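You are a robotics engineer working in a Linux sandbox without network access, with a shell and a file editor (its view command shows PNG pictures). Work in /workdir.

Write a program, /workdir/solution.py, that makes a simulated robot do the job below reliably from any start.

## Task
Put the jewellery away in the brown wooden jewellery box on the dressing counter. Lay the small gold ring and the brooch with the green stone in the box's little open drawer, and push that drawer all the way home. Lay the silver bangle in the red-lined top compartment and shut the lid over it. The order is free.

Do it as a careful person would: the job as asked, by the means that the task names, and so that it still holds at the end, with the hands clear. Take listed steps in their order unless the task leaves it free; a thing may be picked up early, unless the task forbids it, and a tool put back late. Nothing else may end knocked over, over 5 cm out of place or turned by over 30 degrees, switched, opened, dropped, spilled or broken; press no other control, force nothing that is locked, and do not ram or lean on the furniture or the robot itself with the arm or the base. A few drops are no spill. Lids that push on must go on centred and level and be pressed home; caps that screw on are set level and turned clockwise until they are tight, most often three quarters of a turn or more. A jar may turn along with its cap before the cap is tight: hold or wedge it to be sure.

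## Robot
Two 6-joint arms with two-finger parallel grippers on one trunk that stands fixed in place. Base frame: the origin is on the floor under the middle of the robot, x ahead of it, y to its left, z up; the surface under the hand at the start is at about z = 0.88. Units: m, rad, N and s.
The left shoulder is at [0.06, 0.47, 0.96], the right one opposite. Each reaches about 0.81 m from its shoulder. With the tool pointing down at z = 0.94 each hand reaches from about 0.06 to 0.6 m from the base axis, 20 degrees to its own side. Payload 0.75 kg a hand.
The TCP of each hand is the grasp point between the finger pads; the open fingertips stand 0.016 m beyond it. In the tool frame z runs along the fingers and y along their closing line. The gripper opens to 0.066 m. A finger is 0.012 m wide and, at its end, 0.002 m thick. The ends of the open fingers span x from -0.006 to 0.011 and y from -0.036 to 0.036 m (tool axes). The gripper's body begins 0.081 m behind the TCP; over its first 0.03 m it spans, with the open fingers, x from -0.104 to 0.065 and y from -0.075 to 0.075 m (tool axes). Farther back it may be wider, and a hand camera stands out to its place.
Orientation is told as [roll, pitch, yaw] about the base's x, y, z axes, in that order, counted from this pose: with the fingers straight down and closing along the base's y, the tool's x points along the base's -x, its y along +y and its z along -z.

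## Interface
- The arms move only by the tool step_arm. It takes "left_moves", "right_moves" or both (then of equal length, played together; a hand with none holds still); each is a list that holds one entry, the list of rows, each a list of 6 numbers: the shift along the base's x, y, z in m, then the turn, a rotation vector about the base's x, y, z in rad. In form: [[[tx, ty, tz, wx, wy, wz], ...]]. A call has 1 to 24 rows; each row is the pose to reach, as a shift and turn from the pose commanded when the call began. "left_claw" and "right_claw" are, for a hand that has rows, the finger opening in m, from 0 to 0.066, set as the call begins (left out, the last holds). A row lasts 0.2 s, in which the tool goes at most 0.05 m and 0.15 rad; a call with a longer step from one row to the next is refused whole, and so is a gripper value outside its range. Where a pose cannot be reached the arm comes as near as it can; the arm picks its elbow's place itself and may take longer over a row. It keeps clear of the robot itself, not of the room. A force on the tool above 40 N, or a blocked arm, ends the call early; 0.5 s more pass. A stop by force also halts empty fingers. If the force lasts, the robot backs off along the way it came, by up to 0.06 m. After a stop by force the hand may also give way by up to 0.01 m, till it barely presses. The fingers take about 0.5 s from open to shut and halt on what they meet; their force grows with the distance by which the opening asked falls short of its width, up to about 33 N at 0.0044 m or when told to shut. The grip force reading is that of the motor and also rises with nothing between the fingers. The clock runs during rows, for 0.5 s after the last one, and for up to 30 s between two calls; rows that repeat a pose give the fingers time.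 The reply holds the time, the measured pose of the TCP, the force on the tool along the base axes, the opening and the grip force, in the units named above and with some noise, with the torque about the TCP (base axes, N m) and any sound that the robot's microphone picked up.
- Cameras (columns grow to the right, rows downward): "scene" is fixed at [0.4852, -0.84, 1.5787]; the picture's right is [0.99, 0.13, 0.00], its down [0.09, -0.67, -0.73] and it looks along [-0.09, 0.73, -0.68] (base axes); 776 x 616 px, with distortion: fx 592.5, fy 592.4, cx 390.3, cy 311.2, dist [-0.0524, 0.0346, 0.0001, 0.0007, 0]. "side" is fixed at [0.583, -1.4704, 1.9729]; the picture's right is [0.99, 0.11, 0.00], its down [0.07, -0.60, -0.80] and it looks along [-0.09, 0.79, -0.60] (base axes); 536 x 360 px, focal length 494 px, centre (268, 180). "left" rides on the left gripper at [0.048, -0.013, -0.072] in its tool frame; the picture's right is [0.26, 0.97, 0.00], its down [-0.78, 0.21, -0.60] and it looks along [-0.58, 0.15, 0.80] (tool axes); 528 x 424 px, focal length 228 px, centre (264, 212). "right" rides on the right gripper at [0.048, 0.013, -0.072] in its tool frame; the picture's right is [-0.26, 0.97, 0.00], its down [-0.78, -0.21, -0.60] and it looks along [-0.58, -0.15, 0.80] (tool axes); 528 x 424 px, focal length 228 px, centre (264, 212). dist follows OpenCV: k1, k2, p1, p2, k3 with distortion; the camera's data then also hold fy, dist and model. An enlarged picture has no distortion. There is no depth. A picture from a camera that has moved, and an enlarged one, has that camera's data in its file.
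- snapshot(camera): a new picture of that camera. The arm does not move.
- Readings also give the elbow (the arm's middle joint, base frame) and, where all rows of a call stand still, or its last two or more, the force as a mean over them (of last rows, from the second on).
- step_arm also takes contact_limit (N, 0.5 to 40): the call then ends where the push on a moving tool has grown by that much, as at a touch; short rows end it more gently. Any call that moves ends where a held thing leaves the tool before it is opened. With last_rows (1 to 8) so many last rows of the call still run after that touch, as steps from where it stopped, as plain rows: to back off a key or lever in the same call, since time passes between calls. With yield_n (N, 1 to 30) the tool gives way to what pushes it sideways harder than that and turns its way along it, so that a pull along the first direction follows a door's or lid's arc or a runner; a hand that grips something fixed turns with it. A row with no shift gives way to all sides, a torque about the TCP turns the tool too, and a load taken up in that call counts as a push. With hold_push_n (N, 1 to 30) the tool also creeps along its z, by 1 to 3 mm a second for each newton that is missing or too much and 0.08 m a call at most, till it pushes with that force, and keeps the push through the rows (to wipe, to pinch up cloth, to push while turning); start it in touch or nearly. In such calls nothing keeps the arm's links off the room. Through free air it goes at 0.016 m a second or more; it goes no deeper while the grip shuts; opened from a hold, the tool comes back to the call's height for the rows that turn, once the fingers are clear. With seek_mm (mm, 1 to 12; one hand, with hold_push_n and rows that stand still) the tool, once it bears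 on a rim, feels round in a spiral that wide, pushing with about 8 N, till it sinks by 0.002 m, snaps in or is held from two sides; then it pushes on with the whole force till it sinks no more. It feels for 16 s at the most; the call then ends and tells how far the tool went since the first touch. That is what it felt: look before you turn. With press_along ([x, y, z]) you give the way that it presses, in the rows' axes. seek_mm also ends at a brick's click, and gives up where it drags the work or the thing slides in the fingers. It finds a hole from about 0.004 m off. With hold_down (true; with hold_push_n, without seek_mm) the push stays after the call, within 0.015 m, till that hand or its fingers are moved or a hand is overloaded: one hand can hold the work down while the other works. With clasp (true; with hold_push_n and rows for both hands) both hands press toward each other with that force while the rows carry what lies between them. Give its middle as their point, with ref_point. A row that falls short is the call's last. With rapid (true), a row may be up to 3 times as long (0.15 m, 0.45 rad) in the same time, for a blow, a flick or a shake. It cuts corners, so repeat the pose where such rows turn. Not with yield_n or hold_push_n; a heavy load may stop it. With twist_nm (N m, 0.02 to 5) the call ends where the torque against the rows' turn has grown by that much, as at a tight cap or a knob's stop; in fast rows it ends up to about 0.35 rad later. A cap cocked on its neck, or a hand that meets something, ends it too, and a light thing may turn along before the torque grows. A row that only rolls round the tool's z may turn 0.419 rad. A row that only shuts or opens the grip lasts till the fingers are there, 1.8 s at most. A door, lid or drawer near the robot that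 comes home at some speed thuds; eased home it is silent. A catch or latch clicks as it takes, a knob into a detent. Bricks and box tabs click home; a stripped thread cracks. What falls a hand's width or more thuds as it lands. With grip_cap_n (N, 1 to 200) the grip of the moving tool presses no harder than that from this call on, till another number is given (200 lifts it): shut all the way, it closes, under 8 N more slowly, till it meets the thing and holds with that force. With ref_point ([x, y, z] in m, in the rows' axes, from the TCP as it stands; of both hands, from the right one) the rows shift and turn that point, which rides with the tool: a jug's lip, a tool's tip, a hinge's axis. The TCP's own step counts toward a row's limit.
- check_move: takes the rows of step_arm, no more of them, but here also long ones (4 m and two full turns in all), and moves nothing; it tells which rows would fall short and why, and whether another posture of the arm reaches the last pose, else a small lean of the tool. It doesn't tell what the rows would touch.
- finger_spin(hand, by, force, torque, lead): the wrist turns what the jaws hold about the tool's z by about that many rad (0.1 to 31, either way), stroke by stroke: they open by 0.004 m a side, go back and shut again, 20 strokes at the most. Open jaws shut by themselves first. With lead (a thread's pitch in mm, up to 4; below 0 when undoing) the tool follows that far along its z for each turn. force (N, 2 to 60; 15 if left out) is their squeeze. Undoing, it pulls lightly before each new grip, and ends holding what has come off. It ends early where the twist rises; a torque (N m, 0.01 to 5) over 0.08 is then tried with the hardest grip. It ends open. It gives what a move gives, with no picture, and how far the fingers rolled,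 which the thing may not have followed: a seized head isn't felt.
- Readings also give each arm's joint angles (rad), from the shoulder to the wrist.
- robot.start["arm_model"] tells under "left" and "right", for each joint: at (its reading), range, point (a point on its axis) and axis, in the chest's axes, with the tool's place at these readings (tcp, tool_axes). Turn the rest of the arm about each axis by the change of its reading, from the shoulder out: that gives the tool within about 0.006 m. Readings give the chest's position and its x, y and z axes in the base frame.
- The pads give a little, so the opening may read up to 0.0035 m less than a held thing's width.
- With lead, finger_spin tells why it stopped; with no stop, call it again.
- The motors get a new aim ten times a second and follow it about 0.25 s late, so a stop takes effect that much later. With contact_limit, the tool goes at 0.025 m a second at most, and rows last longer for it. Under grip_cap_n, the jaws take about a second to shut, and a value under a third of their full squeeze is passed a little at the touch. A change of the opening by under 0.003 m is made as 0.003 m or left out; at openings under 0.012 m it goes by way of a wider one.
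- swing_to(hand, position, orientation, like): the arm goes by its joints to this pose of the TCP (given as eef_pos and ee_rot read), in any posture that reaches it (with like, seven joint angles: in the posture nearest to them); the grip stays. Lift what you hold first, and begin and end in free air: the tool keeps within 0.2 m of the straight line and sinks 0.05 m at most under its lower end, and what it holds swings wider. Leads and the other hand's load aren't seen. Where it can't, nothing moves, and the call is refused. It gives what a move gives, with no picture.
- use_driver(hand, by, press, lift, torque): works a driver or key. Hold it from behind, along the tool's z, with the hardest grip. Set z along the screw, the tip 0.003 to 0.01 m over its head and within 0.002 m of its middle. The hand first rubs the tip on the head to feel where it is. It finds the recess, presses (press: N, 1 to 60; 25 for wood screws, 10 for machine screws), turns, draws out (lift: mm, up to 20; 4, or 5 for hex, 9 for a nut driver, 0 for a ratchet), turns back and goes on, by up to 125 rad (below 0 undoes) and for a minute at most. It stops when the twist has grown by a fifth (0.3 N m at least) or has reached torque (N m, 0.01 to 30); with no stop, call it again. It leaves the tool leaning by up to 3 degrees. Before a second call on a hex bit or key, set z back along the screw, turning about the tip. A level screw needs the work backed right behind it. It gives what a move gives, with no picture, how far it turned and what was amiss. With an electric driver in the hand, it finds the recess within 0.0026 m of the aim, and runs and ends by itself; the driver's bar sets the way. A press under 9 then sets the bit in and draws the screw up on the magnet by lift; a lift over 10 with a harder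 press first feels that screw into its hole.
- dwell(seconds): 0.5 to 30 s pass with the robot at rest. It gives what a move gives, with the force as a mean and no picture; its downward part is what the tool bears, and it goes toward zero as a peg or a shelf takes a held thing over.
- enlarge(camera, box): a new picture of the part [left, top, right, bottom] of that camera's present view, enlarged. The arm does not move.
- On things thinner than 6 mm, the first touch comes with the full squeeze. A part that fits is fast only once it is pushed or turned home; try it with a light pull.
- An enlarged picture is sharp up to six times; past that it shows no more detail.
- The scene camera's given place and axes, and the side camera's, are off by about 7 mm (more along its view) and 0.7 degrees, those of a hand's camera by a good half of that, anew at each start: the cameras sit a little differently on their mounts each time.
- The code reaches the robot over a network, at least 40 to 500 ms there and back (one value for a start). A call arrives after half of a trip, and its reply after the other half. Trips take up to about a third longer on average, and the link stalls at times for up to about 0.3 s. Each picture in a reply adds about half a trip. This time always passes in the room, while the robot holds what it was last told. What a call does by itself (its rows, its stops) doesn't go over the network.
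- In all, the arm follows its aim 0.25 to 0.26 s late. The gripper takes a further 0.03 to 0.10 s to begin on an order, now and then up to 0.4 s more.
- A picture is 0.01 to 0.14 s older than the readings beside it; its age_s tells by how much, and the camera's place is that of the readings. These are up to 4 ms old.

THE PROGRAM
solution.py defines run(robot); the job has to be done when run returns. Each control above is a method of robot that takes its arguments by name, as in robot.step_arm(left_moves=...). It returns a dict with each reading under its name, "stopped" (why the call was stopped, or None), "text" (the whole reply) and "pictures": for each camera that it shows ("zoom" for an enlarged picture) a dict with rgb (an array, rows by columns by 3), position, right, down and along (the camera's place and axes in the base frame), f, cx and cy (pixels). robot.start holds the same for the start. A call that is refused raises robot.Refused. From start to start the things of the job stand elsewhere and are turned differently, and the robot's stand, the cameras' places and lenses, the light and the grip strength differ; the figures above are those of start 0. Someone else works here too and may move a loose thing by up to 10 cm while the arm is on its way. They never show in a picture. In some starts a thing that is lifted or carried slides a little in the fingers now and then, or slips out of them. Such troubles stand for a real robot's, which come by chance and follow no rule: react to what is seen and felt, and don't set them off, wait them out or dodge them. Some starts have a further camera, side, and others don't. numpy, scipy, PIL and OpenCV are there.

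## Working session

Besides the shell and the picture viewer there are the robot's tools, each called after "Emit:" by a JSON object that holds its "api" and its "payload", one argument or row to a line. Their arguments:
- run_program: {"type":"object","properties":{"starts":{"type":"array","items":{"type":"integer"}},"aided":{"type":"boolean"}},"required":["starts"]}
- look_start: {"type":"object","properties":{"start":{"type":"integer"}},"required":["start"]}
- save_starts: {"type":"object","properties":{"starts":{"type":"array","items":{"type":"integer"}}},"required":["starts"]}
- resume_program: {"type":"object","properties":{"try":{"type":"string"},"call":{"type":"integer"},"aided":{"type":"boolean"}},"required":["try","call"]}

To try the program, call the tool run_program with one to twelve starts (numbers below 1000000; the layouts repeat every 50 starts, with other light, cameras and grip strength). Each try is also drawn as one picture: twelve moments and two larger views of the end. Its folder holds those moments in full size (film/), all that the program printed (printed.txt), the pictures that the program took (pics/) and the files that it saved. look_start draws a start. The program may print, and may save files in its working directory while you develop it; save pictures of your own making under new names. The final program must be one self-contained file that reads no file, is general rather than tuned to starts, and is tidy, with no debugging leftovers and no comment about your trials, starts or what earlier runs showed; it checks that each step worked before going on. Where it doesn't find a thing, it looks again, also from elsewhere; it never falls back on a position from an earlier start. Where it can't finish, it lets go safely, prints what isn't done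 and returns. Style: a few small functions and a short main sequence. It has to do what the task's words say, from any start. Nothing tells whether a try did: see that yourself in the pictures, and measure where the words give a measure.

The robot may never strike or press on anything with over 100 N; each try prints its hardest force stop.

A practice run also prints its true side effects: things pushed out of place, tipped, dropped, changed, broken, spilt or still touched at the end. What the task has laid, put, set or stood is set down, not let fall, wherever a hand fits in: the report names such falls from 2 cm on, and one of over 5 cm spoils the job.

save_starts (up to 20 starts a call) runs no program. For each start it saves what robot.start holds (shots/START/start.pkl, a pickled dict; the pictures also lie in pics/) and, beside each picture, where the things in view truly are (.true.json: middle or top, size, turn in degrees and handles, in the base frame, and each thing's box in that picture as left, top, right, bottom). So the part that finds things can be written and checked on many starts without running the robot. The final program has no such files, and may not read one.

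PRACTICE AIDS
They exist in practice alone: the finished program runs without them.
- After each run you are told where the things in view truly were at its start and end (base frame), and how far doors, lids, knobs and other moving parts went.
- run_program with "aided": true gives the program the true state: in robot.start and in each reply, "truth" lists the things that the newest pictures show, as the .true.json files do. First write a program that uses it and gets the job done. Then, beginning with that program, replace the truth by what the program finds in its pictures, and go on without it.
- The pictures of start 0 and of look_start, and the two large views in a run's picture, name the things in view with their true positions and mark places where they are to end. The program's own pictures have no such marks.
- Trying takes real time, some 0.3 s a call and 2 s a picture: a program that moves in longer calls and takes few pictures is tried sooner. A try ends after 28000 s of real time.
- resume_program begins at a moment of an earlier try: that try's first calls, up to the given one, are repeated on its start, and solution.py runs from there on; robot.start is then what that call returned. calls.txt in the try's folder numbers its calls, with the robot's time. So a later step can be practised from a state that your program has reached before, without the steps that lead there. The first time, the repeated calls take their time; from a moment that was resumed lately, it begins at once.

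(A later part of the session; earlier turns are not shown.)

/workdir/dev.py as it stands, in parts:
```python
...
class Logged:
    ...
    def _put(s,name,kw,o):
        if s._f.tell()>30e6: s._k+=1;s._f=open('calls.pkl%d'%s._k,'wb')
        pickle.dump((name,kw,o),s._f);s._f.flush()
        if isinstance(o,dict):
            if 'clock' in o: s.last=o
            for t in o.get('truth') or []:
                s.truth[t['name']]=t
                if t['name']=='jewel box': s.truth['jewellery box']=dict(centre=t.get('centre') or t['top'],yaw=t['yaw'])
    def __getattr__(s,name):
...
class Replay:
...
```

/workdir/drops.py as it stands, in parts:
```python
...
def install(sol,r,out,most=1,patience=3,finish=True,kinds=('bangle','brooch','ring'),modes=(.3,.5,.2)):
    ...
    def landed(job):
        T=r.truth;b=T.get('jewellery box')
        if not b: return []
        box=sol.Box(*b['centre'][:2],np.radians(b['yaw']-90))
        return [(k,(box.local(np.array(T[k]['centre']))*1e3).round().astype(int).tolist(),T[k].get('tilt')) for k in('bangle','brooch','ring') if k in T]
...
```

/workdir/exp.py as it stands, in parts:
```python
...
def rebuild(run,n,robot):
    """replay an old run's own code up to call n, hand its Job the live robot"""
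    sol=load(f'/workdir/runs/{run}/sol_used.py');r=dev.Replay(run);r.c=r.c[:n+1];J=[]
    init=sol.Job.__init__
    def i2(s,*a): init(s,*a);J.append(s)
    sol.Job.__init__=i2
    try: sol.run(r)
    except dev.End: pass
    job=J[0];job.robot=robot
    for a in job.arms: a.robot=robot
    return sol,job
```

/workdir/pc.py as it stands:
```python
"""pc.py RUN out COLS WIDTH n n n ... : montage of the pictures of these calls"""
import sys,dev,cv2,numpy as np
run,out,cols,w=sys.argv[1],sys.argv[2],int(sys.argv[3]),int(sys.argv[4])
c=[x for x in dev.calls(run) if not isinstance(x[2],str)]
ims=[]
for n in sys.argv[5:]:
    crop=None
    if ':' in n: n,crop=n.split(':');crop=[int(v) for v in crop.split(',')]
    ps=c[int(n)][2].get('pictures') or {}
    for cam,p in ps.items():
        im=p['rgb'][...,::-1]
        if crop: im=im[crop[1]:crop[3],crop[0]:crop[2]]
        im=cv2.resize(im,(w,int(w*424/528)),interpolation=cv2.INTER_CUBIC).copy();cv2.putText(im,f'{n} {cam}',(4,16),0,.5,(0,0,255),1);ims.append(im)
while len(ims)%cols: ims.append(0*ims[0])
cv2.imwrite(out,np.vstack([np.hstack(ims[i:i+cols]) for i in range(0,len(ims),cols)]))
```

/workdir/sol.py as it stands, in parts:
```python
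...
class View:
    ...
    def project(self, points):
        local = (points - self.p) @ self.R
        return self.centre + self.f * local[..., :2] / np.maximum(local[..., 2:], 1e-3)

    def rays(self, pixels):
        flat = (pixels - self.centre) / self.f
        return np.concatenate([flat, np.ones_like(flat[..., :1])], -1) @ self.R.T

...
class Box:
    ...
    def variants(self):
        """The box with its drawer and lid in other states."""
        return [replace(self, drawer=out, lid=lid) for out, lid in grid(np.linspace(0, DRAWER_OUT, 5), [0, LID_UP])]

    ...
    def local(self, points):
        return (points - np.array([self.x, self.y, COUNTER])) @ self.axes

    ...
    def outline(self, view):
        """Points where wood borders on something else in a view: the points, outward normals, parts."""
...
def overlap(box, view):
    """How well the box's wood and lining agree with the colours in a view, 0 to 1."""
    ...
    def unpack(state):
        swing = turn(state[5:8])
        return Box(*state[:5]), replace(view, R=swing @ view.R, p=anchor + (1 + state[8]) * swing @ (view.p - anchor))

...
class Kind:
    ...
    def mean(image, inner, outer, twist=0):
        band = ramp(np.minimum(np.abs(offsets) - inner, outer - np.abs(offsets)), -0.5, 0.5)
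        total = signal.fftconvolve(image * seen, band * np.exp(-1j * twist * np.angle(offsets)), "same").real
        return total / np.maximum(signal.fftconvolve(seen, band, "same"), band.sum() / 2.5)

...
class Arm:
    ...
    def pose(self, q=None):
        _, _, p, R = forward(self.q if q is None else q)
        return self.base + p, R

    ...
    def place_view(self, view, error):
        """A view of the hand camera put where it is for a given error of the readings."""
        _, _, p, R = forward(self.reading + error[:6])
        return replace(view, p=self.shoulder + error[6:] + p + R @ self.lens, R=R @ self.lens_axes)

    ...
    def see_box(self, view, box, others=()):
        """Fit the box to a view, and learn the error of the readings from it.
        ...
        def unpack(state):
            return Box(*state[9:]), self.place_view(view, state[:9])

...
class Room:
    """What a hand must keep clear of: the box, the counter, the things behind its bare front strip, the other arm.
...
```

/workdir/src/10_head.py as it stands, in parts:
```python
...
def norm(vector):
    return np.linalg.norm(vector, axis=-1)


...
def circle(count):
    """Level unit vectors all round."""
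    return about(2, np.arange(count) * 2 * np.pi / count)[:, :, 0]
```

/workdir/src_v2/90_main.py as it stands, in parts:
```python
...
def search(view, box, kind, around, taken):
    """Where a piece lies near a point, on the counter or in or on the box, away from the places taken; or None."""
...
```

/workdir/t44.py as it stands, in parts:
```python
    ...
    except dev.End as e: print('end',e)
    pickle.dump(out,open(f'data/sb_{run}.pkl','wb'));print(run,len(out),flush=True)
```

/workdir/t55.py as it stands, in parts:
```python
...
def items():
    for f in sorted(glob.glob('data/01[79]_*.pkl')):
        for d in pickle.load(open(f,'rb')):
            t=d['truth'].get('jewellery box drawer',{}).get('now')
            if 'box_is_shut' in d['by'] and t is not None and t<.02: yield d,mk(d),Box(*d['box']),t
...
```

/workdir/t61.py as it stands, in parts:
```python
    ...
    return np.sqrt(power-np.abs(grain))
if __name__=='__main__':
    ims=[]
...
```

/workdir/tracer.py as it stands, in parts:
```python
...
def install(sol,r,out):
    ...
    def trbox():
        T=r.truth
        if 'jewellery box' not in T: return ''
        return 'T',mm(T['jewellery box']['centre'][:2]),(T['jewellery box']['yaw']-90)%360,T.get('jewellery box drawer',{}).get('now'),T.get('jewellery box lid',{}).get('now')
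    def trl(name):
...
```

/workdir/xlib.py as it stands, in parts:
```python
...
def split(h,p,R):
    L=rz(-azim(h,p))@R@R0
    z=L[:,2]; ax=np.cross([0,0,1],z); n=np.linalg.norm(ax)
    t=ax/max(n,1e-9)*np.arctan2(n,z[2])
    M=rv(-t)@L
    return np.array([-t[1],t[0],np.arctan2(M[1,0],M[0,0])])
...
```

```bash
cd /workdir; n=$(grep -n TROUBLE runs/033_start1068/trace.txt | head -1 | cut -d: -f1); l=$(grep -n 'TAKE left ring' runs/033_start1068/trace.txt | head -1 | cut -d: -f1); sed -n "$l,$((l+62))p" runs/033_start1068/trace.txt | cut -c1-170
```

```text
202 300.3 TAKE left ring [378.2   2.7 882. ] 0.0 (yaw -15 roll 0 pitch -15)
204 306.5     mv l 47 tip [380.8   4.1 916. ] e [ 1.5  1.7 -2.3] F [-12.  20.  -3.] bear -12.6 bend 0.84
205 306.5   sight ring [-7.4  2.1  0. ] [(0.99, [371, 5, 885])] T [382.   8. 883.] tilt 0 
205 306.5   height -5.2 -> -0.7 moved [ 0.7 -1.   4.5]
205 306.5   sight ring [-0.4  0.1  0. ] [(0.99, [374, 4, 885])] T [382.   8. 883.] tilt 0 
206 307.8     mv l 1 tip [375.2   4.1 898.7] e [-0.   0.8 -2.6] F [ 13. -20.   2.] bear -4.6 bend 0.91
207 307.8   sight ring [0.1 0.  0. ] [(0.99, [374, 4, 885])] T [382.   8. 883.] tilt 0 
207 307.8   height -1.0 -> -0.2 moved [ 0.1 -0.2  0.8]
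207 307.8   sight ring [0.2 0.  0. ] [(0.99, [375, 3, 885])] T [382.   8. 883.] tilt 0 
208 308.8     mv l 1 tip [375.7   2.  899.3] e [-0.5 -1.1  3. ] F [  7. -14.   2.] bear -5.5 bend 0.91
209 309.7     mv l 1 tip [375.5   2.5 890.1] e [-0.7 -0.6 -3.2] F [ 2. -5.  6.] bear -1.5 bend 0.92
210 310.6     mv l 1 tip [375.1   3.  888.2] e [-1.  -0.1 -2.1] F [ 5. -9. -2.] bear -8.6 bend 0.93
211 311.4     mv l 1 tip [375.2   2.8 888.3] e [-0.9 -0.3  1. ] F [  8. -14.   2.] bear -5.3 bend 0.93
212 312.3     mv l 1 tip [375.3   2.6 886.9] e [-0.8 -0.5  2.6] F [  9. -14.   3.] bear -3.5 bend 0.93
213 313.1     mv l 1 tip [375.1   2.5 883.3] e [-1.  -0.6  2. ] F [ 2. -2. 13.] bear 4.8 bend 0.94
214 314.0     mv l 1 tip [375.3   2.5 883.2] e [-0.8 -0.6  4.9] F [ 4. -9. 18.] bear 10.2 bend 0.94
215 314.8     mv l 1 tip [375.1   2.6 883.3] e [-0.2  0.1  0.1] F [-6.  8.  7.] bear -1.9 bend 0.94
215 314.8   touch off -0.1
216 314.8   sight ring [ 0.1 -0.4  0. ] [(0.98, [375, 3, 885])] T [382.   8. 883.] tilt 0 
217 316.2     grip 0.0239 27.5
218 317.7     mv l 1 tip [374.6   3.3 908.9] e [-0.2  1.2 -9.4] F [-2.  2. -9.] bear -16.8 bend 0.87
218 317.7 took [-0.1  0.  -1.6] 0.0239
218 317.7 LAY left [225.3 150.1 891. ] local [80. 20. 11.] (yaw 0 roll 8 pitch -15) askew 8
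219 322.0     mv l 15 tip [226.8 152.  949.1] e [ 1.3  1.7 -0. ] F [ 2. -2.  6.] bear -7.5 bend 1.65
220 322.0   sight ring [-0.1  0.7  0. ] [(0.34, [0, 1, 0])] T [233. 155. 949.] tilt 11 
220 322.0   see_box l [0.46, 0.48, 0.48] dtip [ 0.5 -0.2  0.5] [287.4 173.4] yaw 179.8 drawer 60.0 lid 0.0 T [312. 167.] 175.0 0.06 -0.0
221 324.4     mv l 1 tip [209.1 154.3 935.1] e [1.2 0.3 1. ] F [  5. -15.   1.] bear -12.3 bend 1.71
222 324.4   sight ring [-0.2 -0.2  0. ] [(0.44, [0, 0, 0])] T [215. 158. 935.] tilt 10 
222 324.4   see_box l [0.26, 0.44, 0.44] dtip [0.5 0.  0.2] [271.6 173. ] yaw 179.5 drawer 59.8 lid 0.0 T [312. 167.] 175.0 0.06 -0.0
223 326.9     mv l 1 tip [194.2 153.7 913.5] e [ 2.1 -0.2  1.4] F [ 3. -3. 10.] bear -3.6 bend 1.77
224 327.7     mv l 1 tip [192.5 153.7 912.4] e [ 0.4 -0.2  0.3] F [ 2. -2.  8.] bear -5.3 bend 1.77
225 328.5     mv l 1 tip [188.5 153.6 900. ] e [-3.7 -0.3 -0.1] F [-1. -2. 10.] bear -4.2 bend 1.79
226 329.4     mv l 1 tip [189.9 152.6 898.7] e [-2.2 -1.2 -1.4] F [-6. 14.  2.] bear -12.4 bend 1.79
227 331.4 HEARD heard: thud, thud
228 332.9     mv l 1 tip [192.8 153.3 953.2] e [ 1.8  1.3 -0.8] F [ 0.  2. -9.] bear -21.3 bend 1.69
229 334.5     mv l 8 tip [ 193.7  189.  1069.3] e [0.6 1.1 0.7] F [ -1.  -0. -10.] bear -23.2 bend 1.56
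231 335.7   see_box l [0.37, 0.1, 0.02, 0.1, 0.03, 0.33, 0.09, 0.33, 0.11, 0.37, 0.15, 0.69, 0.25, 0.09, 0.3, 0.04, 0.39, 0.04, 0.35, 0.03, 0.7, 0.03] dtip [-0.9  0.2  0.
231 335.7   cand ring [(0.07, [247, 110, 958])] T [-198. 1028.    3.]
232 335.7   sight ring None [(0.06, [222, 127, 960])] T [-198. 1028.    3.] tilt 180 
233 346.6     mv l 36 tip [ 152.7  586.4 1090.2] e [-0.9 -2.3  3.1] F [6. 6. 8.] bear -26.0 bend 1.85
235 350.4     mv l 36 tip [ 235.   178.3 1068.1] e [ 4.4  1.9 -1.1] F [-8. 12. -9.] bear -17.4 bend 1.36
237 351.4   see_box l [0.95, 0.7, 0.06, 0.59, 0.08, 0.6, 0.08, 0.57, 0.14, 0.95, 0.31] dtip [ 0.7 -0.2 -0. ] [307.8 162.6] yaw 174.7 drawer 60.0 lid 0.1 T [313. 167.] 175
237 351.4   cand ring [] T [-198. 1028.    3.]
238 358.2     mv l 36 tip [ 152.   585.2 1090.8] e [-1.8 -3.1  3.4] F [6. 6. 8.] bear -26.1 bend 1.85
239 360.5     mv r 36 tip [ 364.6 -411.2  984.2] e [ 0.2 -1.8  1.4] F [-14.  -2.  -5.] bear -18.7 bend 1.63
241 361.5   cand ring [] T [-198. 1028.    3.]
242 363.5     mv r 36 tip [ 365.7 -225.4  979.8] e [ 1.3 -2.6 -0.8] F [-14.  -8.  -4.] bear -14.4 bend 1.44
244 364.5   cand ring [] T [-198. 1028.    3.]
245 366.5     mv r 36 tip [365.1 -38.9 977. ] e [ 0.7 -3.1  0.2] F [-16. -17.  -4.] bear -11.7 bend 0.94
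247 367.5   cand ring [] T [-198. 1028.    3.]
248 372.4     mv r 36 tip [ 149.6 -601.4 1089.8] e [-2.1  1.4  3.3] F [ 6. -8. 10.] bear -28.1 bend 1.85
249 374.8     mv l 36 tip [361.3 415.8 986.2] e [-0.4  3.5 -0.6] F [-13.   2.  -5.] bear -18.6 bend 1.65
251 375.8   cand ring [] T [-198. 1028.    3.]
252 378.3     mv l 36 tip [ 152.8  587.2 1090. ] e [-1.  -1.1  2.6] F [6. 5. 8.] bear -25.0 bend 1.85
253 381.0     mv r 36 tip [ 497.5 -428.  1039.4] e [-1.1 -2.6  0.6] F [-20.   1.  -8.] bear -14.3 bend 1.04
255 382.1   cand ring [] T [-198. 1028.    3.]
256 384.0     mv r 36 tip [ 493.8 -235.  1036.7] e [ 0.5 -2.1  0.2] F [-23.  -9. -10.] bear -14.8 bend 0.80
258 385.0   cand ring [] T [-198. 1028.    3.]
259 387.0     mv r 36 tip [ 478.7  -62.9 1024.2] e [ 0.1 -2.9 -0.5] F [-21. -16.  -8.] bear -12.7 bend 0.75
261 388.0   cand ring [] T [-198. 1028.    3.]
262 392.5     mv r 36 tip [ 151.  -602.2 1090.7] e [-0.7  0.6  4.1] F [ 6. -7.  9.] bear -27.8 bend 1.85
262 392.5   cost look there 2.6
263 395.9     mv l 36 tip [ 483.9  249.2 1032. ] e [-0.2  4.2 -4.2] F [-17.   6.  -6.] bear -12.7 bend 1.13
```

```bash
cd /workdir; python pc.py 033_start1068 v/a.png 2 528 220 222 231 237; grep -E 'see_box|LAY|TROUBLE' runs/033_start1068/trace.txt | head -24 | cut -c1-230; echo; grep -E 'see_box|LAY|TROUBLE' runs/033_start858/trace.txt | cut -c1-230
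```

```text
 10  16.4   see_box r [0.95, 0.12, 0.83, 0.17, 0.77, 0.24, 0.72, 0.26, 0.91, 0.41, 0.95] dtip [-9.1 -3.7  9.2] [306.6 162.2] yaw 174.7 drawer 60.0 lid 85.0 T [312. 167.] 175.0 0.06 85.0
 31  48.2 LAY right [401.5 -50.  880. ] local [-114.1  202.5    0. ] (yaw 165 roll 0 pitch 0) askew 1
 51  78.3   see_box l [0.92, 0.14, 0.85, 0.18, 0.77, 0.21, 0.76, 0.36, 0.75, 0.57, 0.92] dtip [-5.9 -1.8  2.8] [306.7 162.3] yaw 174.4 drawer 60.0 lid 85.0 T [312. 167.] 175.0 0.06 85.0
 70 102.8 LAY left [304.  134.4 919. ] local [-0. 28. 39.] (yaw 150 roll -7 pitch 30) askew 10
 72 107.2   see_box l [0.82] dtip [-0.2 -1.2 -0.2] [306.6 162.4] yaw 174.7 drawer 60.0 lid 85.0 T [312. 167.] 175.0 0.06 85.0
 75 109.6   see_box l [0.9] dtip [-0.2  0.2 -0.1] [306.7 162.3] yaw 174.7 drawer 60.0 lid 85.0 T [312. 167.] 175.0 0.06 85.0
 82 119.6   see_box l [0.95, 0.22, 0.85, 0.13, 0.72, 0.14, 0.71, 0.33, 0.74, 0.4, 0.95] dtip [-0.1 -1.   0.8] [306.6 162.7] yaw 174.6 drawer 60.0 lid 85.0 T [312. 167.] 175.0 0.06 85.0
 93 145.8   see_box l [0.97, 0.85, 0.08, 0.59, 0.07, 0.56, 0.08, 0.6, 0.1, 0.97, 0.19] dtip [ 0.4  0.9 -0.8] [306.5 162.4] yaw 174.5 drawer 60.0 lid 0.0 T [312. 167.] 175.0 0.06 -0.0
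114 176.8 LAY right [376.5   0.  880. ] local [-85.1 155.    0. ] (yaw -90 roll 0 pitch 15) askew 0
147 218.1 LAY left [229.5 197.9 891. ] local [ 80. -28.  11.] (yaw 0 roll 8 pitch -15) askew 7
149 223.0   see_box l [0.59, 0.64, 0.64] dtip [-1.8  0.3 -0.8] [306.9 162.4] yaw 174.5 drawer 60.0 lid 0.0 T [312. 167.] 175.0 0.06 -0.0
153 227.0   see_box l [0.55, 0.51, 0.51] dtip [-0.3  0.3  0. ] [307.1 162.2] yaw 174.4 drawer 60.0 lid 0.1 T [312. 167.] 175.0 0.06 -0.0
160 236.5   see_box l [0.95, 0.7, 0.07, 0.66, 0.11, 0.59, 0.13, 0.61, 0.14, 0.95, 0.27] dtip [ 0.6 -0.   0.2] [306.8 162.2] yaw 174.5 drawer 60.0 lid 0.0 T [312. 167.] 175.0 0.06 -0.0
184 272.7 LAY right [376.5   0.  880. ] local [-85.  154.8   0. ] (yaw -150 roll 0 pitch 22) askew 1
218 317.7 LAY left [225.3 150.1 891. ] local [80. 20. 11.] (yaw 0 roll 8 pitch -15) askew 8
220 322.0   see_box l [0.46, 0.48, 0.48] dtip [ 0.5 -0.2  0.5] [287.4 173.4] yaw 179.8 drawer 60.0 lid 0.0 T [312. 167.] 175.0 0.06 -0.0
222 324.4   see_box l [0.26, 0.44, 0.44] dtip [0.5 0.  0.2] [271.6 173. ] yaw 179.5 drawer 59.8 lid 0.0 T [312. 167.] 175.0 0.06 -0.0
231 335.7   see_box l [0.37, 0.1, 0.02, 0.1, 0.03, 0.33, 0.09, 0.33, 0.11, 0.37, 0.15, 0.69, 0.25, 0.09, 0.3, 0.04, 0.39, 0.04, 0.35, 0.03, 0.7, 0.03] dtip [-0.9  0.2  0.6] [307.9 162.5] yaw 174.9 drawer 60.0 lid 0.2 T [313. 167.]
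237 351.4   see_box l [0.95, 0.7, 0.06, 0.59, 0.08, 0.6, 0.08, 0.57, 0.14, 0.95, 0.31] dtip [ 0.7 -0.2 -0. ] [307.8 162.6] yaw 174.7 drawer 60.0 lid 0.1 T [313. 167.] 175.0 0.06 -0.0
268 400.0 TROUBLE in find the ring is not to be seen
276 420.7   see_box l [0.95, 0.67, 0.06, 0.6, 0.07, 0.59, 0.11, 0.56, 0.12, 0.95, 0.29] dtip [-0.7 -0.7  0.1] [306.9 161.5] yaw 174.5 drawer 60.0 lid 0.0 T [313. 167.] 175.0 0.06 -0.0
282 432.3   see_box l [0.94, 0.67, 0.04, 0.62, 0.07, 0.59, 0.09, 0.58, 0.1, 0.94, 0.31] dtip [-0.1 -0.2  0. ] [307.  161.6] yaw 174.5 drawer 60.0 lid 0.0 T [313. 167.] 175.0 0.06 -0.0
313 480.4 TROUBLE in find the ring is not to be seen
321 499.9   see_box l [0.92, 0.71, 0.07, 0.61, 0.07, 0.6, 0.1, 0.56, 0.18, 0.92, 0.28] dtip [-7.9 -2.1  1.5] [306.5 161.2] yaw 174.0 drawer 60.0 lid 0.1 T [313. 167.] 175.0 0.06 -0.0

  9  18.3   see_box r [0.91, 0.13, 0.8, 0.13, 0.76, 0.14, 0.87, 0.24, 0.82, 0.44, 0.91] dtip [3.9 8.6 2.8] [296.3  62.9] yaw 169.9 drawer 60.0 lid 85.0 T [292.  44.] 170.0 0.06 85.0
 30  56.5 LAY right [291.4  35.4 919. ] local [-0. 28. 39.] (yaw 180 roll -7 pitch 22) askew 8
 33  63.8   see_box r [0.75] dtip [3.6 0.9 4.9] [295.9  62.9] yaw 169.9 drawer 60.0 lid 84.9 T [292.  44.] 170.0 0.06 85.0
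 36  66.9   see_box r [0.85] dtip [-0.1 -0.1 -0. ] [296.   62.9] yaw 169.9 drawer 60.0 lid 85.0 T [292.  44.] 170.0 0.06 85.0
 44  78.0   see_box r [0.9, 0.17, 0.8, 0.11, 0.69, 0.14, 0.71, 0.28, 0.89, 0.37, 0.9] dtip [-1.5 -0.1  1.3] [296.6  63.2] yaw 169.8 drawer 60.0 lid 84.9 T [292.  44.] 170.0 0.06 85.0
 50  97.1   see_box l [0.93, 0.18, 0.81, 0.06, 0.76, 0.08, 0.75, 0.33, 0.75, 0.12, 0.93] dtip [7.1 9.1 1.9] [296.9  63.1] yaw 170.0 drawer 60.0 lid 85.0 T [292.  44.] 170.0 0.06 85.0
 61 123.4   see_box l [0.87, 0.75, 0.1, 0.72, 0.12, 0.63, 0.12, 0.66, 0.14, 0.87, 0.26] dtip [-0.7 -0.7 -1. ] [296.9  63.4] yaw 170.0 drawer 60.0 lid 0.2 T [292.  44.] 170.0 0.06 -0.0
 81 158.2 LAY right [212.1  42.8 891. ] local [80. 35. 11.] (yaw -15 roll -7 pitch -15) askew 8
 84 166.3   see_box r [0.53, 0.5, 0.48] dtip [ 3.4  0.9 -5.4] [296.5  63.2] yaw 170.3 drawer 60.0 lid 0.2 T [287.  45.] 170.0 0.06 -0.0
 89 172.7   see_box r [0.22, 0.56, 0.56] dtip [0.3 0.  0.4] [283.6  67.7] yaw 180.3 drawer 59.3 lid 0.0 T [292.  44.] 170.0 0.0598 -0.0
 89 172.7 TROUBLE in lay_in_box the box is not as it was
 91 176.8 LAY right [ 361.5 -125.   880. ] local [-76.8 193.1   0. ] (yaw -60 roll 0 pitch -15) askew 0
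126 230.6 LAY right [212.9  51.1 891. ] local [80. 28. 11.] (yaw -15 roll 0 pitch -15) askew 8
128 235.6   see_box r [0.66, 0.67, 0.66] dtip [-3.8 -0.5 -0.2] [297.1  64.2] yaw 169.4 drawer 60.0 lid 0.1 T [292.  44.] 170.0 0.0598 -0.0
130 238.2   see_box r [0.48, 0.5, 0.51] dtip [ 0.5  0.3 -0.3] [296.8  63.9] yaw 169.1 drawer 60.0 lid 0.2 T [292.  44.] 170.0 0.0598 -0.0
140 251.6   see_box r [0.89, 0.77, 0.09, 0.59, 0.09, 0.59, 0.1, 0.59, 0.12, 0.89, 0.23] dtip [-1.1 -0.5  0.2] [297.3  64.5] yaw 169.6 drawer 60.0 lid 0.2 T [292.  44.] 170.0 0.0598 -0.0
162 285.5 LAY right [226.2  97.9 891. ] local [ 76. -20.  11.] (yaw -0 roll 8 pitch -22) askew 8
165 293.6   see_box r [0.67, 0.87, 0.87] dtip [0.7 0.1 6. ] [298.   62.3] yaw 169.5 drawer 60.0 lid 0.5 T [292.  44.] 170.0 0.0598 -0.0
170 299.5   see_box r [0.7] dtip [0.1 0.1 0. ] [297.9  62.2] yaw 169.4 drawer 60.0 lid 0.5 T [292.  44.] 170.0 0.0598 -0.0
179 318.1   see_box l [0.94, 0.68, 0.05, 0.59, 0.07, 0.63, 0.11, 0.59, 0.11, 0.94, 0.3] dtip [0.7 0.5 0.1] [297.6  62.1] yaw 169.8 drawer 60.0 lid 0.4 T [292.  44.] 170.0 0.0598 -0.0
183 325.1   see_box l [0.93, 0.69, 0.06, 0.61, 0.09, 0.6, 0.12, 0.57, 0.13, 0.93, 0.32] dtip [-0.2  0.1  0.5] [297.7  62.1] yaw 169.8 drawer 60.0 lid 0.3 T [292.  44.] 170.0 0.0598 -0.0
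196 362.8 TROUBLE in see_box the left hand does not see the box where it was
203 379.9   see_box l [0.92] dtip [ 0.4  0.6 -1. ] [297.5  62.1] yaw 169.9 drawer 25.4 lid 0.3 T [292.  44.] 170.0 0.0276 -0.0
223 411.1   see_box l [1.0, 0.99, 0.13, 0.95, 0.14, 0.54, 0.08, 0.56, 0.08, 0.61, 0.09] dtip [-0.5 -0.7  0.6] [297.7  62.4] yaw 170.2 drawer 0.0 lid 0.4 T [293.  44.] 170.0 0.0 -0.0
```

View /workdir/v/a.png

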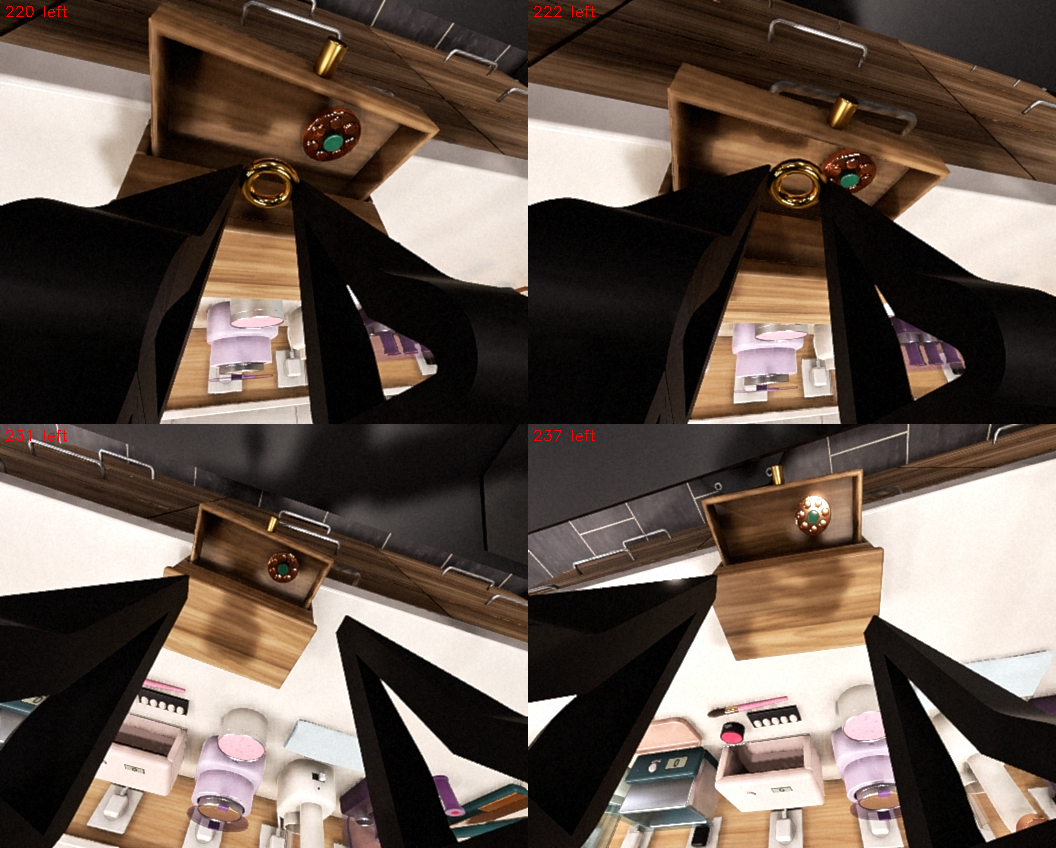

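```bash
cd /workdir
cat > t63.py <<'E'
"""collect the inputs of see_box from replays"""
import sys,importlib.util,pickle,dataclasses,copy,numpy as np,dev,io,contextlib
for run in sys.argv[1:]:
    sp=importlib.util.spec_from_file_location('sol',f'runs/{run}/sol_used.py');sol=importlib.util.module_from_spec(sp);sys.modules['sol']=sol;sp.loader.exec_module(sol)
    r=dev.Replay(run);out=[];st={}
    init=sol.Room.__init__
    def init2(s,*a): init(s,*a);st['front']=s.front
    sol.Room.__init__=init2
    sb=sol.Arm.see_box
    def sb2(a,view,box,others=()):
        T=r.truth;b=T.get('jewellery box')
        if 'jewel box' in T and any(t['name']=='jewel box' for t in r.last.get('truth') or []): b=dict(centre=T['jewel box']['top'] if 'top' in T['jewel box'] else T['jewel box']['centre'],yaw=T['jewel box']['yaw'])
        out.append(dict(n=r.n,caller=sys._getframe(1).f_code.co_name,arm={k:copy.deepcopy(v) for k,v in vars(a).items() if k not in('robot','other','load')},
            load=a.load and (a.load.kind.name,a.load.middle.copy()),view=dataclasses.replace(view,layers=view.layers.astype(np.float16),clear=view.clear.astype(np.uint8)),box=box.state,others=bool(others),front=st['front'],
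            tbox=b,tdrawer=T.get('jewellery box drawer',{}).get('now'),tlid=T.get('jewellery box lid',{}).get('now'),tload=a.load and T.get(a.load.kind.name)))
        return sb(a,view,box,others)
    sol.Arm.see_box=sb2
    if run=='033_start1068':
        find=sol.Job.find
        def find2(j,k):
            if r.n>240: raise dev.End
            return find(j,k)
        sol.Job.find=find2
    try:
        with contextlib.redirect_stdout(io.StringIO()): sol.run(r)
    except dev.End as e: print('end',e)
    pickle.dump(out,open(f'data/sb_{run}.pkl','wb'));print(run,len(out),r.n,flush=True)
E
export OMP_NUM_THREADS=1 OPENBLAS_NUM_THREADS=1; (python t63.py $(ls runs | grep ^032) > o1.txt 2>&1 &); python t63.py $(ls runs | grep ^033) > o2.txt 2>&1; cat o1.txt o2.txt
```

```text
Still running in the background as job /tmp/bash_jobs.1000/ef6377c9e377 (pid 5119).
```

```bash
cd /workdir; sleep 60; cat o1.txt o2.txt | tr '\n' ';'; pgrep -f t63.py
cat > t64.py <<'E'
"""t64.py MODE GLOB [all]: see_box on logged inputs; error of the held piece in the box frame"""
import sys,glob,pickle,dataclasses,numpy as np,sol
np.set_printoptions(precision=1,suppress=True,linewidth=200)
K={k.name:k for k in sol.PIECES};SH=[];fo=sol.fit_outline
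def fo2(unpack,*a):
    v=fo(unpack,*a);SH.append((round(float(v[2]),2),round(float(sol.overlap(*unpack(v[0]))),2)));return v
sol.fit_outline=fo2
def load(d):
    a=object.__new__(sol.Arm);a.__dict__.update(d['arm']);a.load=None
    v=d['view'];v=dataclasses.replace(v,layers=v.layers.astype(np.float32),clear=v.clear.astype(np.float32))
    room=object.__new__(sol.Room);room.front=d['front'];room.box=sol.Box(*d['box']);return a,v,room
def face(v,front):
    h,w=v.clear.shape;rays=v.rays(np.dstack(np.meshgrid(np.arange(w),np.arange(h))).astype(float))
    slope=rays[...,0]/np.maximum(-rays[...,2],1e-3)
    return (v.p[0]+slope*(v.p[2]-sol.COUNTER)<front)&(v.p[0]+slope*v.p[2]>front-.05)
def one(d,mode):
    a,v,room=load(d);SH.clear();box=room.box;m=face(v,room.front)
    if mode=='mask': v.clear[m]=0
    try: b=a.see_box(v,room if mode=='new' else box,box.variants() if d['others'] else ())
    except sol.Trouble: return 'TROUBLE',list(SH),m.mean()
    p,R=a.pose();e=''
    if d['load'] and d['tload'] and d['tbox']:
        t=d['tbox'];e=1e3*(b.local(p+R@d['load'][1])-sol.Box(*t['centre'][:2],np.radians(t['yaw']-90)).local(np.array(d['tload']['centre'])))
    return (e,1e3*(b.state-box.state)[:2],round(np.degrees(b.yaw-box.yaw),1),round(1e3*(b.drawer-d['tdrawer']),1)),list(SH),m.mean()
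if __name__=='__main__':
  for f in sorted(glob.glob(f'data/sb_{sys.argv[2]}.pkl')):
    for d in pickle.load(open(f,'rb')):
        a,v,room=load(d)
        if len(sys.argv)<4 and face(v,room.front).mean()<.03: continue
        for mode in sys.argv[1].split(','):
            r,sh,m=one(d,mode);print(f[12:-4],d['n'],d['caller'][:7],mode,'%.2f'%m,*([r] if isinstance(r,str) else r),sh[:1],'best',max(sh),flush=True)
E
export OMP_NUM_THREADS=1; python t64.py old,mask '033_start1068' ; python t64.py old,mask '033_start858'
```

```text
032_start101 16 283;032_start152 16 273;032_start204 16 279;032_start256 16 185;032_start307 16 269;032_start359 16 282;032_start410 16 292;032_start462 22 288;032_start514 16 165;032_start566 21 270;032_start617 16 176;032_start669 16 284;033_start1015 22 282;end ;033_start1068 13 273;033_start1120 21 356;033_start1171 19 295;033_start1222 16 285;033_start1273 16 276;033_start700 16 168;033_start753 16 211;033_start805 16 181;033_start858 18 224;033_start911 22 284;033_start963 22 282;start1068 10 inspect old 0.07  [0.2 0.2] 0.5 0.0 [(0.95, 0.81)] best (0.95, 0.81)
start1068 10 inspect mask 0.07  [0.2 0.2] 0.5 0.0 [(0.95, 0.84)] best (0.95, 0.84)
start1068 51 inspect old 0.14  [0.1 0.1] -0.2 0.0 [(0.92, 0.78)] best (0.92, 0.78)
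start1068 51 inspect mask 0.14  [0.  0.1] -0.2 0.0 [(0.96, 0.91)] best (0.96, 0.91)
start1068 82 inspect old 0.08  [-0.1  0.4] -0.1 0.0 [(0.96, 0.81)] best (0.96, 0.81)
start1068 82 inspect mask 0.08  [-0.1  0.4] 0.0 0.0 [(0.96, 0.84)] best (0.97, 0.83)
start1068 93 inspect old 0.07  [-0.1 -0.3] -0.1 0.0 [(0.97, 0.86)] best (0.97, 0.86)
start1068 93 inspect mask 0.07  [-0.1 -0.3] -0.0 0.0 [(0.99, 0.92)] best (0.99, 0.92)
start1068 149 lay_in_ old 0.26 [4.8 0.9 0.8] [ 0.4 -0. ] 0.0 0.0 [(0.61, 0.68)] best (0.62, 0.69)
start1068 149 lay_in_ mask 0.26 [4.9 0.9 0.8] [ 0.4 -0.1] -0.0 0.0 [(0.99, 0.9)] best (0.99, 0.9)
start1068 153 lay_in_ old 0.28 [4.6 0.9 1.4] [ 0.2 -0.2] -0.1 0.0 [(0.55, 0.68)] best (0.55, 0.68)
start1068 153 lay_in_ mask 0.28 [4.4 0.9 1.4] [ 0.1 -0.1] -0.0 -0.0 [(0.92, 0.86)] best (0.92, 0.86)
start1068 160 inspect old 0.09  [-0.2  0. ] 0.0 0.0 [(0.95, 0.86)] best (0.95, 0.86)
start1068 160 inspect mask 0.09  [-0.2 -0. ] -0.0 0.0 [(0.98, 0.93)] best (0.99, 0.91)
start1068 220 lay_in_ old 0.29 [-16.4   3.9   1.4] [-19.4  11.2] 5.3 0.0 [(0.46, 0.56)] best (0.49, 0.71)
start1068 220 lay_in_ mask 0.29 [2.9 0.6 1.3] [0.1 0.1] 0.1 0.0 [(1.0, 0.94)] best (1.0, 0.94)
start1068 222 lay_in_ old 0.36 [-32.9   2.4   1.6] [-15.8  -0.4] -0.3 -0.2 [(0.26, 0.57)] best (0.44, 0.69)
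start1068 222 lay_in_ mask 0.36 [3.7 0.4 0.7] [20.2 -6.1] -2.3 0.0 [(0.67, 0.92)] best (0.97, 0.95)
start1068 231 inspect old 0.20  [ 36.3 -10.5] -4.6 0.0 [(0.37, 0.62)] best (0.69, 0.71)
start1068 231 inspect mask 0.20  [ 36.4 -10.7] -4.4 -32.1 [(0.16, 0.73)] best (0.97, 0.98)
start1068 237 inspect old 0.13  [-0.1  0.1] -0.2 0.0 [(0.95, 0.79)] best (0.95, 0.79)
start1068 237 inspect mask 0.13  [-0.1  0. ] -0.0 0.0 [(1.0, 0.93)] best (1.0, 0.93)
start858 44 inspect old 0.04  [0.7 0.3] -0.0 0.0 [(0.9, 0.82)] best (0.9, 0.82)
start858 44 inspect mask 0.04  [0.7 0.3] -0.1 0.0 [(0.9, 0.82)] best (0.91, 0.8)
start858 50 inspect old 0.08  [ 0.2 -0.2] 0.1 0.0 [(0.93, 0.83)] best (0.93, 0.83)
start858 50 inspect mask 0.08  [ 0.2 -0.2] 0.1 0.0 [(0.92, 0.83)] best (0.94, 0.79)
start858 61 inspect old 0.07  [0.1 0.4] 0.1 0.0 [(0.87, 0.9)] best (0.87, 0.9)
start858 61 inspect mask 0.07  [0.1 0.4] 0.1 0.0 [(0.99, 0.99)] best (0.99, 0.99)
start858 84 lay_in_ old 0.10 [ 2.2 -0.4 -8.2] [-0.4 -0.3] 0.3 0.0 [(0.51, 0.82)] best (0.51, 0.82)
start858 84 lay_in_ mask 0.10 [ 4.4  5.5 -7.4] [-0.1  0.5] -0.4 0.0 [(0.67, 0.86)] best (0.73, 0.87)
start858 89 lay_in_ old 0.14 [ -7.5 -11.2  -8. ] [-12.7   4.5] 9.9 -0.5 [(0.25, 0.8)] best (0.56, 0.83)
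start858 89 lay_in_ mask 0.14 TROUBLE [(0.0, 0.87)] best (0.38, 0.88)
start858 128 lay_in_ old 0.12 [1.3 1.6 1.5] [0.4 0.2] -0.1 0.2 [(0.65, 0.82)] best (0.68, 0.82)
start858 128 lay_in_ mask 0.12 [2.1 1.6 1.5] [0.5 0.2] 0.1 0.2 [(0.93, 0.91)] best (0.93, 0.91)
start858 130 lay_in_ old 0.15 [2.4 0.6 0.8] [-0.3 -0.3] -0.3 0.2 [(0.48, 0.8)] best (0.5, 0.81)
start858 130 lay_in_ mask 0.15 [3.3 0.7 1. ] [-0.  -0.1] -0.1 0.2 [(0.85, 0.9)] best (0.85, 0.9)
start858 140 inspect old 0.05  [0.5 0.6] 0.5 0.2 [(0.89, 0.89)] best (0.89, 0.89)
start858 140 inspect mask 0.05  [0.5 0.6] 0.5 0.2 [(0.91, 0.9)] best (0.91, 0.9)
start858 165 lay_in_ old 0.07 [2.8 0.1 2.3] [ 0.7 -2.2] -0.1 0.2 [(0.68, 0.89)] best (0.87, 0.93)
start858 165 lay_in_ mask 0.07 [2.8 0.2 2.4] [-0.  -0.3] -0.0 0.2 [(0.99, 0.94)] best (0.99, 0.94)
start858 170 lay_in_ old 0.08 [3.7 0.3 1.8] [-0. -0.] -0.0 0.2 [(0.7, 0.83)] best (0.7, 0.83)
start858 170 lay_in_ mask 0.08 [3.7 0.3 1.9] [-0. -0.] -0.0 0.2 [(1.0, 0.9)] best (1.0, 0.9)
start858 179 inspect old 0.08  [-0.3 -0.1] 0.4 0.2 [(0.94, 0.88)] best (0.94, 0.88)
start858 179 inspect mask 0.08  [-0.3 -0.1] 0.4 0.2 [(1.0, 0.96)] best (1.0, 0.96)
start858 183 inspect old 0.08  [ 0.1 -0. ] -0.0 0.2 [(0.93, 0.87)] best (0.93, 0.87)
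start858 183 inspect mask 0.08  [ 0.1 -0. ] 0.0 0.2 [(1.0, 0.96)] best (1.0, 0.96)
start858 196 push_dr old 0.08 TROUBLE [(0.39, 0.84)] best (0.5, 0.84)
start858 196 push_dr mask 0.08 TROUBLE [(0.0, 0.87)] best (0.0, 0.87)
start858 203 push_dr old 0.15  [-0.1  0. ] 0.2 -2.1 [(0.93, 0.83)] best (0.93, 0.83)
start858 203 push_dr mask 0.15  [-0.1  0. ] 0.2 -2.1 [(0.93, 0.92)] best (0.93, 0.92)
start858 223 inspect old 0.07  [0.1 0.3] 0.2 0.0 [(1.0, 0.85)] best (1.0, 0.85)
start858 223 inspect mask 0.07  [0.1 0.3] 0.2 0.0 [(1.0, 0.99)] best (1.0, 0.99)
```

```bash
cd /workdir; cat > t65.py <<'E'
"""t65.py out MODE RUN:N ... overlay of the fitted outline"""
from t64 import *
import cv2,dev
ims=[]
for s in sys.argv[3:]:
    run,n=s.split(':');d=[d for d in pickle.load(open(f'data/sb_{run}.pkl','rb')) if d['n']==int(n)][0]
    a,v,room=load(d);im=np.exp(v.layers[...,0]);g=im;rgb=np.dstack([g/np.exp(v.layers[...,2]),g,g*np.exp(v.layers[...,1])]).clip(0,255).astype(np.uint8).copy()
    for q in v.project(room.box.outline(v)[0]): cv2.circle(rgb,tuple(int(x) for x in q.clip(-99,999)),1,(255,0,0),-1)
    if sys.argv[2]=='mask': v.clear[face(v,room.front)]=0
    try: b=a.see_box(v,room if sys.argv[2]=='new' else room.box,room.box.variants() if d['others'] else ())
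    except sol.Trouble: b=None
    v=a.place_view(v,a.error)
    if b:
        for q in v.project(b.outline(v)[0]): cv2.circle(rgb,tuple(int(x) for x in q.clip(-99,999)),1,(0,255,0),-1)
    rgb[v.clear<.5]//=2;cv2.putText(rgb,s,(4,16),0,.5,(0,0,255),1);ims.append(rgb)
while len(ims)%2: ims.append(0*ims[0])
cv2.imwrite(sys.argv[1],np.vstack([np.hstack(ims[i:i+2]) for i in range(0,len(ims),2)]))
E
python t65.py v/a.png mask 033_start858:84 033_start858:89 033_start858:196 033_start858:128; grep -E '^ (7[89]|8[0-9]) ' runs/033_start858/trace.txt | cut -c1-170
```

```text
 78 154.6     mv r 1 tip [ 507.4 -282.7  883.8] e [0. 0. 0.] F [-4. -1.  5.] bear -4.6 bend 1.50
 78 154.6   touch off 0.5
 79 154.6   sight brooch [0.4 0.2 0. ] [(0.99, [506, -284, 886])] T [ 505. -302.  887.] tilt 0 
 80 156.6     grip 0.034 28.8
 81 158.2     mv r 1 tip [ 507.3 -283.6  919.3] e [-0.7 -0.3  0.2] F [-1. -2. -9.] bear -17.9 bend 1.45
 81 158.2 took [ 2.2  0.  -2.1] 0.034
 81 158.2 LAY right [212.1  42.8 891. ] local [80. 35. 11.] (yaw -15 roll -7 pitch -15) askew 8
 83 166.3     mv r 26 tip [220.4  42.1 955.9] e [5.8 0.2 6. ] F [ 7. 25. 19.] bear 9.4 bend 0.59
 84 166.3   sight brooch [0.5 0.7 0. ] [(0.63, [0, 1, 0])] T [215.  26. 960.] tilt 6 
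 84 166.3   see_box r [0.53, 0.5, 0.48] dtip [ 3.4  0.9 -5.4] [296.5  63.2] yaw 170.3 drawer 60.0 lid 0.2 T [287.  45.] 170.0 0.06 -0.0
 85 169.1     mv r 1 tip [215.8  41.8 942.4] e [2.4 0.3 7.6] F [ 4. 18.  5.] bear -4.3 bend 0.63
 86 170.4     mv r 1 tip [212.6  41.4 929.7] e [-0.8 -0.  -5.1] F [1. 0. 3.] bear -5.4 bend 0.64
 87 171.7     mv r 1 tip [212.   40.9 928.5] e [-1.4 -0.6 -6.3] F [ 3.  8. -4.] bear -11.6 bend 0.64
 88 172.7     mv r 1 tip [212.4  42.2 932.9] e [-1.   0.8 -1.9] F [ 1. -1. -8.] bear -15.9 bend 0.64
 89 172.7   sight brooch [-2.9 -1.6  0. ] [(0.54, [-3, -2, 0])] T [205.  25. 943.] tilt 16 
 89 172.7   see_box r [0.22, 0.56, 0.56] dtip [0.3 0.  0.4] [283.6  67.7] yaw 180.3 drawer 59.3 lid 0.0 T [292.  44.] 170.0 0.0598 -0.0
 89 172.7 TROUBLE in lay_in_box the box is not as it was
```

View /workdir/v/a.png

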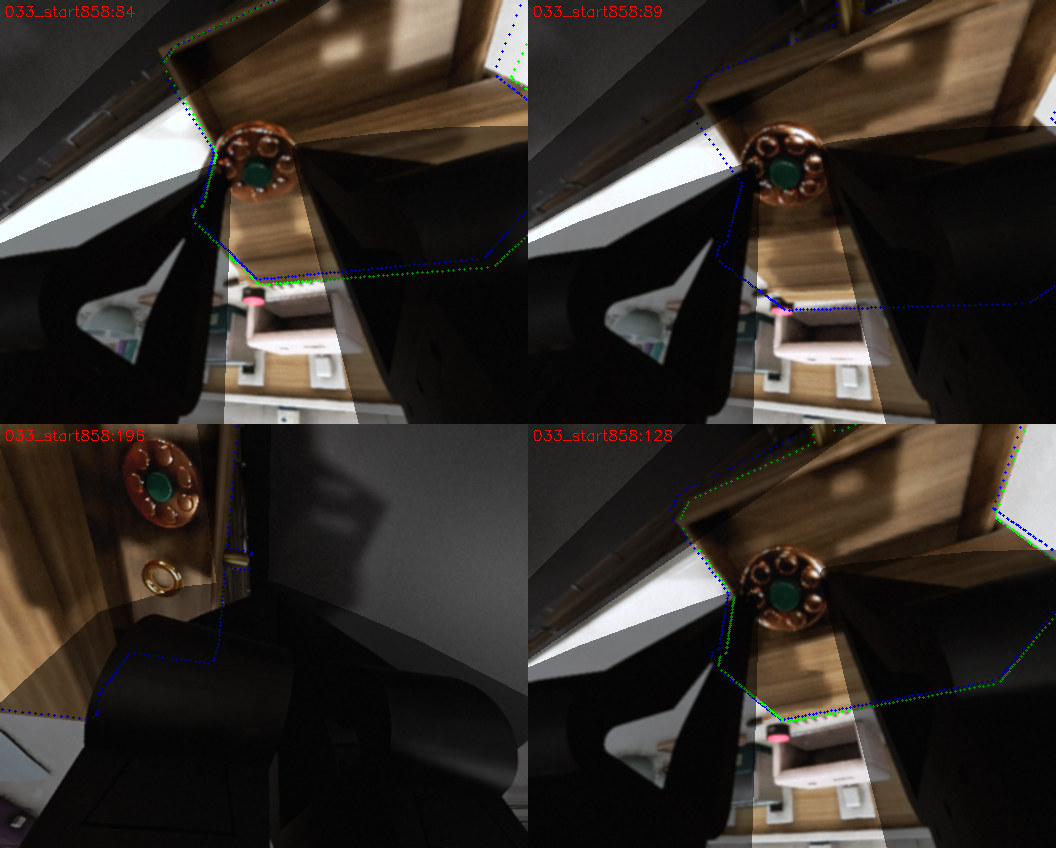

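```bash
cd /workdir; cat > t66.py <<'E'
"""contacts at the ends of long moves"""
import glob,re,sys,numpy as np
n=0;E=[]
for f in sorted(glob.glob('runs/0[23]*/trace.txt')):
    if f[5:8]<'020' or '022'<=f[5:8]<='030': continue
    last=''
    for l in open(f):
        w=l.split()
        if len(w)<3: continue
        if w[2] in('LAY','TAKE','LID','HOLD','DRAWER'): last=l.strip()
        if w[2]=='mv' and int(w[4])>5:
            e=np.array(re.search(r' e \[(.*?)\]',l).group(1).split(),float);bear=float(w[-3]);n+=1
            if bear>0 or np.linalg.norm(e)>11: print(f[5:-10],l.strip()[:105].replace('   ',''),'|',last[10:100] if int(w[0])-int(last.split()[0] if last else -9)<5 else '')
print(n)
E
python t66.py | cut -c1-210
```

```text
020_start1 233 404.3  mv l 15 tip [293.3 235.1 954.9] e [6.8 2.9 8.3] F [11. -4. 14.] bear -0.3 bend 1.85 | LAY left [286.4 232.3 891. ] local [ 80. -20.  11.] (yaw 165 roll 0 pitch 7) askew 0
020_start16 50  96.1  mv r 14 tip [330.2 -40.5 964. ] e [ 2.5 -2.2  7.2] F [ 2.  2. 10.] bear 0.5 bend 0.87 | 
021_start21 156 273.4  mv l 16 tip [288.4 145.9 960.6] e [ 5.1 -2.8 10.3] F [ 1. -0.  6.] bear -5.8 bend 1.72 | LAY left [283.5 148.2 891. ] local [ 75.6 -28.   11. ] (yaw -75 roll 0 pitch -15) askew 8
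021_start32 81 161.3  mv l 14 tip [354.  134.6 963.7] e [-3.6 -1.1  7.2] F [-0. -0. 16.] bear 5.1 bend 1.08 | 
031_start50 288 510.6  mv l 14 tip [393.2  -6.9 959.6] e [ 2.7 -0.7  3.1] F [ 3. -9. 12.] bear 2.4 bend 1.17 | 
031_start58 105 191.9  mv l 14 tip [250.8  53.8 963.8] e [1.9 1.  4.8] F [ 1. -5. 12.] bear 0.8 bend 1.47 | 
032_start256 56 120.8  mv l 14 tip [336.2 -24.2 966. ] e [ 2.1 -0.3  9.5] F [ 2. -6. 16.] bear 6.7 bend 1.30 | 
032_start256 154 318.4  mv r 41 tip [241.5 -70.5 955.5] e [ 0.4  1.6 13.5] F [ -5. -10.  -4.] bear -13.1 bend 1.18 | DRAWER right 0.025 [63.5  0.  20. ] (yaw 120 roll 0 pitch 0) (yaw 120 roll 0 pitch 0)
032_start359 276 407.0  mv r 67 tip [ 158.2 -587.9 1098.8] e [-4.9  2.5 10.3] F [ 6. -5.  7.] bear -26.5 bend 1.83 | 
033_start1120 201 334.4  mv r 36 tip [ 621.5 -225.3 1026.1] e [ -0.82.8 -10.8] F [12.  4. -1.] bear -9.7 bend 0.7 | 
033_start858 83 166.3  mv r 26 tip [220.4  42.1 955.9] e [5.8 0.2 6. ] F [ 7. 25. 19.] bear 9.4 bend 0.59 | AY right [212.1  42.8 891. ] local [80. 35. 11.] (yaw -15 roll -7 pitch -15) askew 8
033_start911 95 162.4  mv l 14 tip [369.3  55.4 965.2] e [-1.7 -2.6  6.1] F [ 8. -6. 17.] bear 6.0 bend 1.26 | 
033_start963 91 165.7  mv l 14 tip [328.1 -17.2 966.3] e [ 0.5 -3.4  6.9] F [ 6. -8. 14.] bear 4.4 bend 1.42 | 
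2670
```

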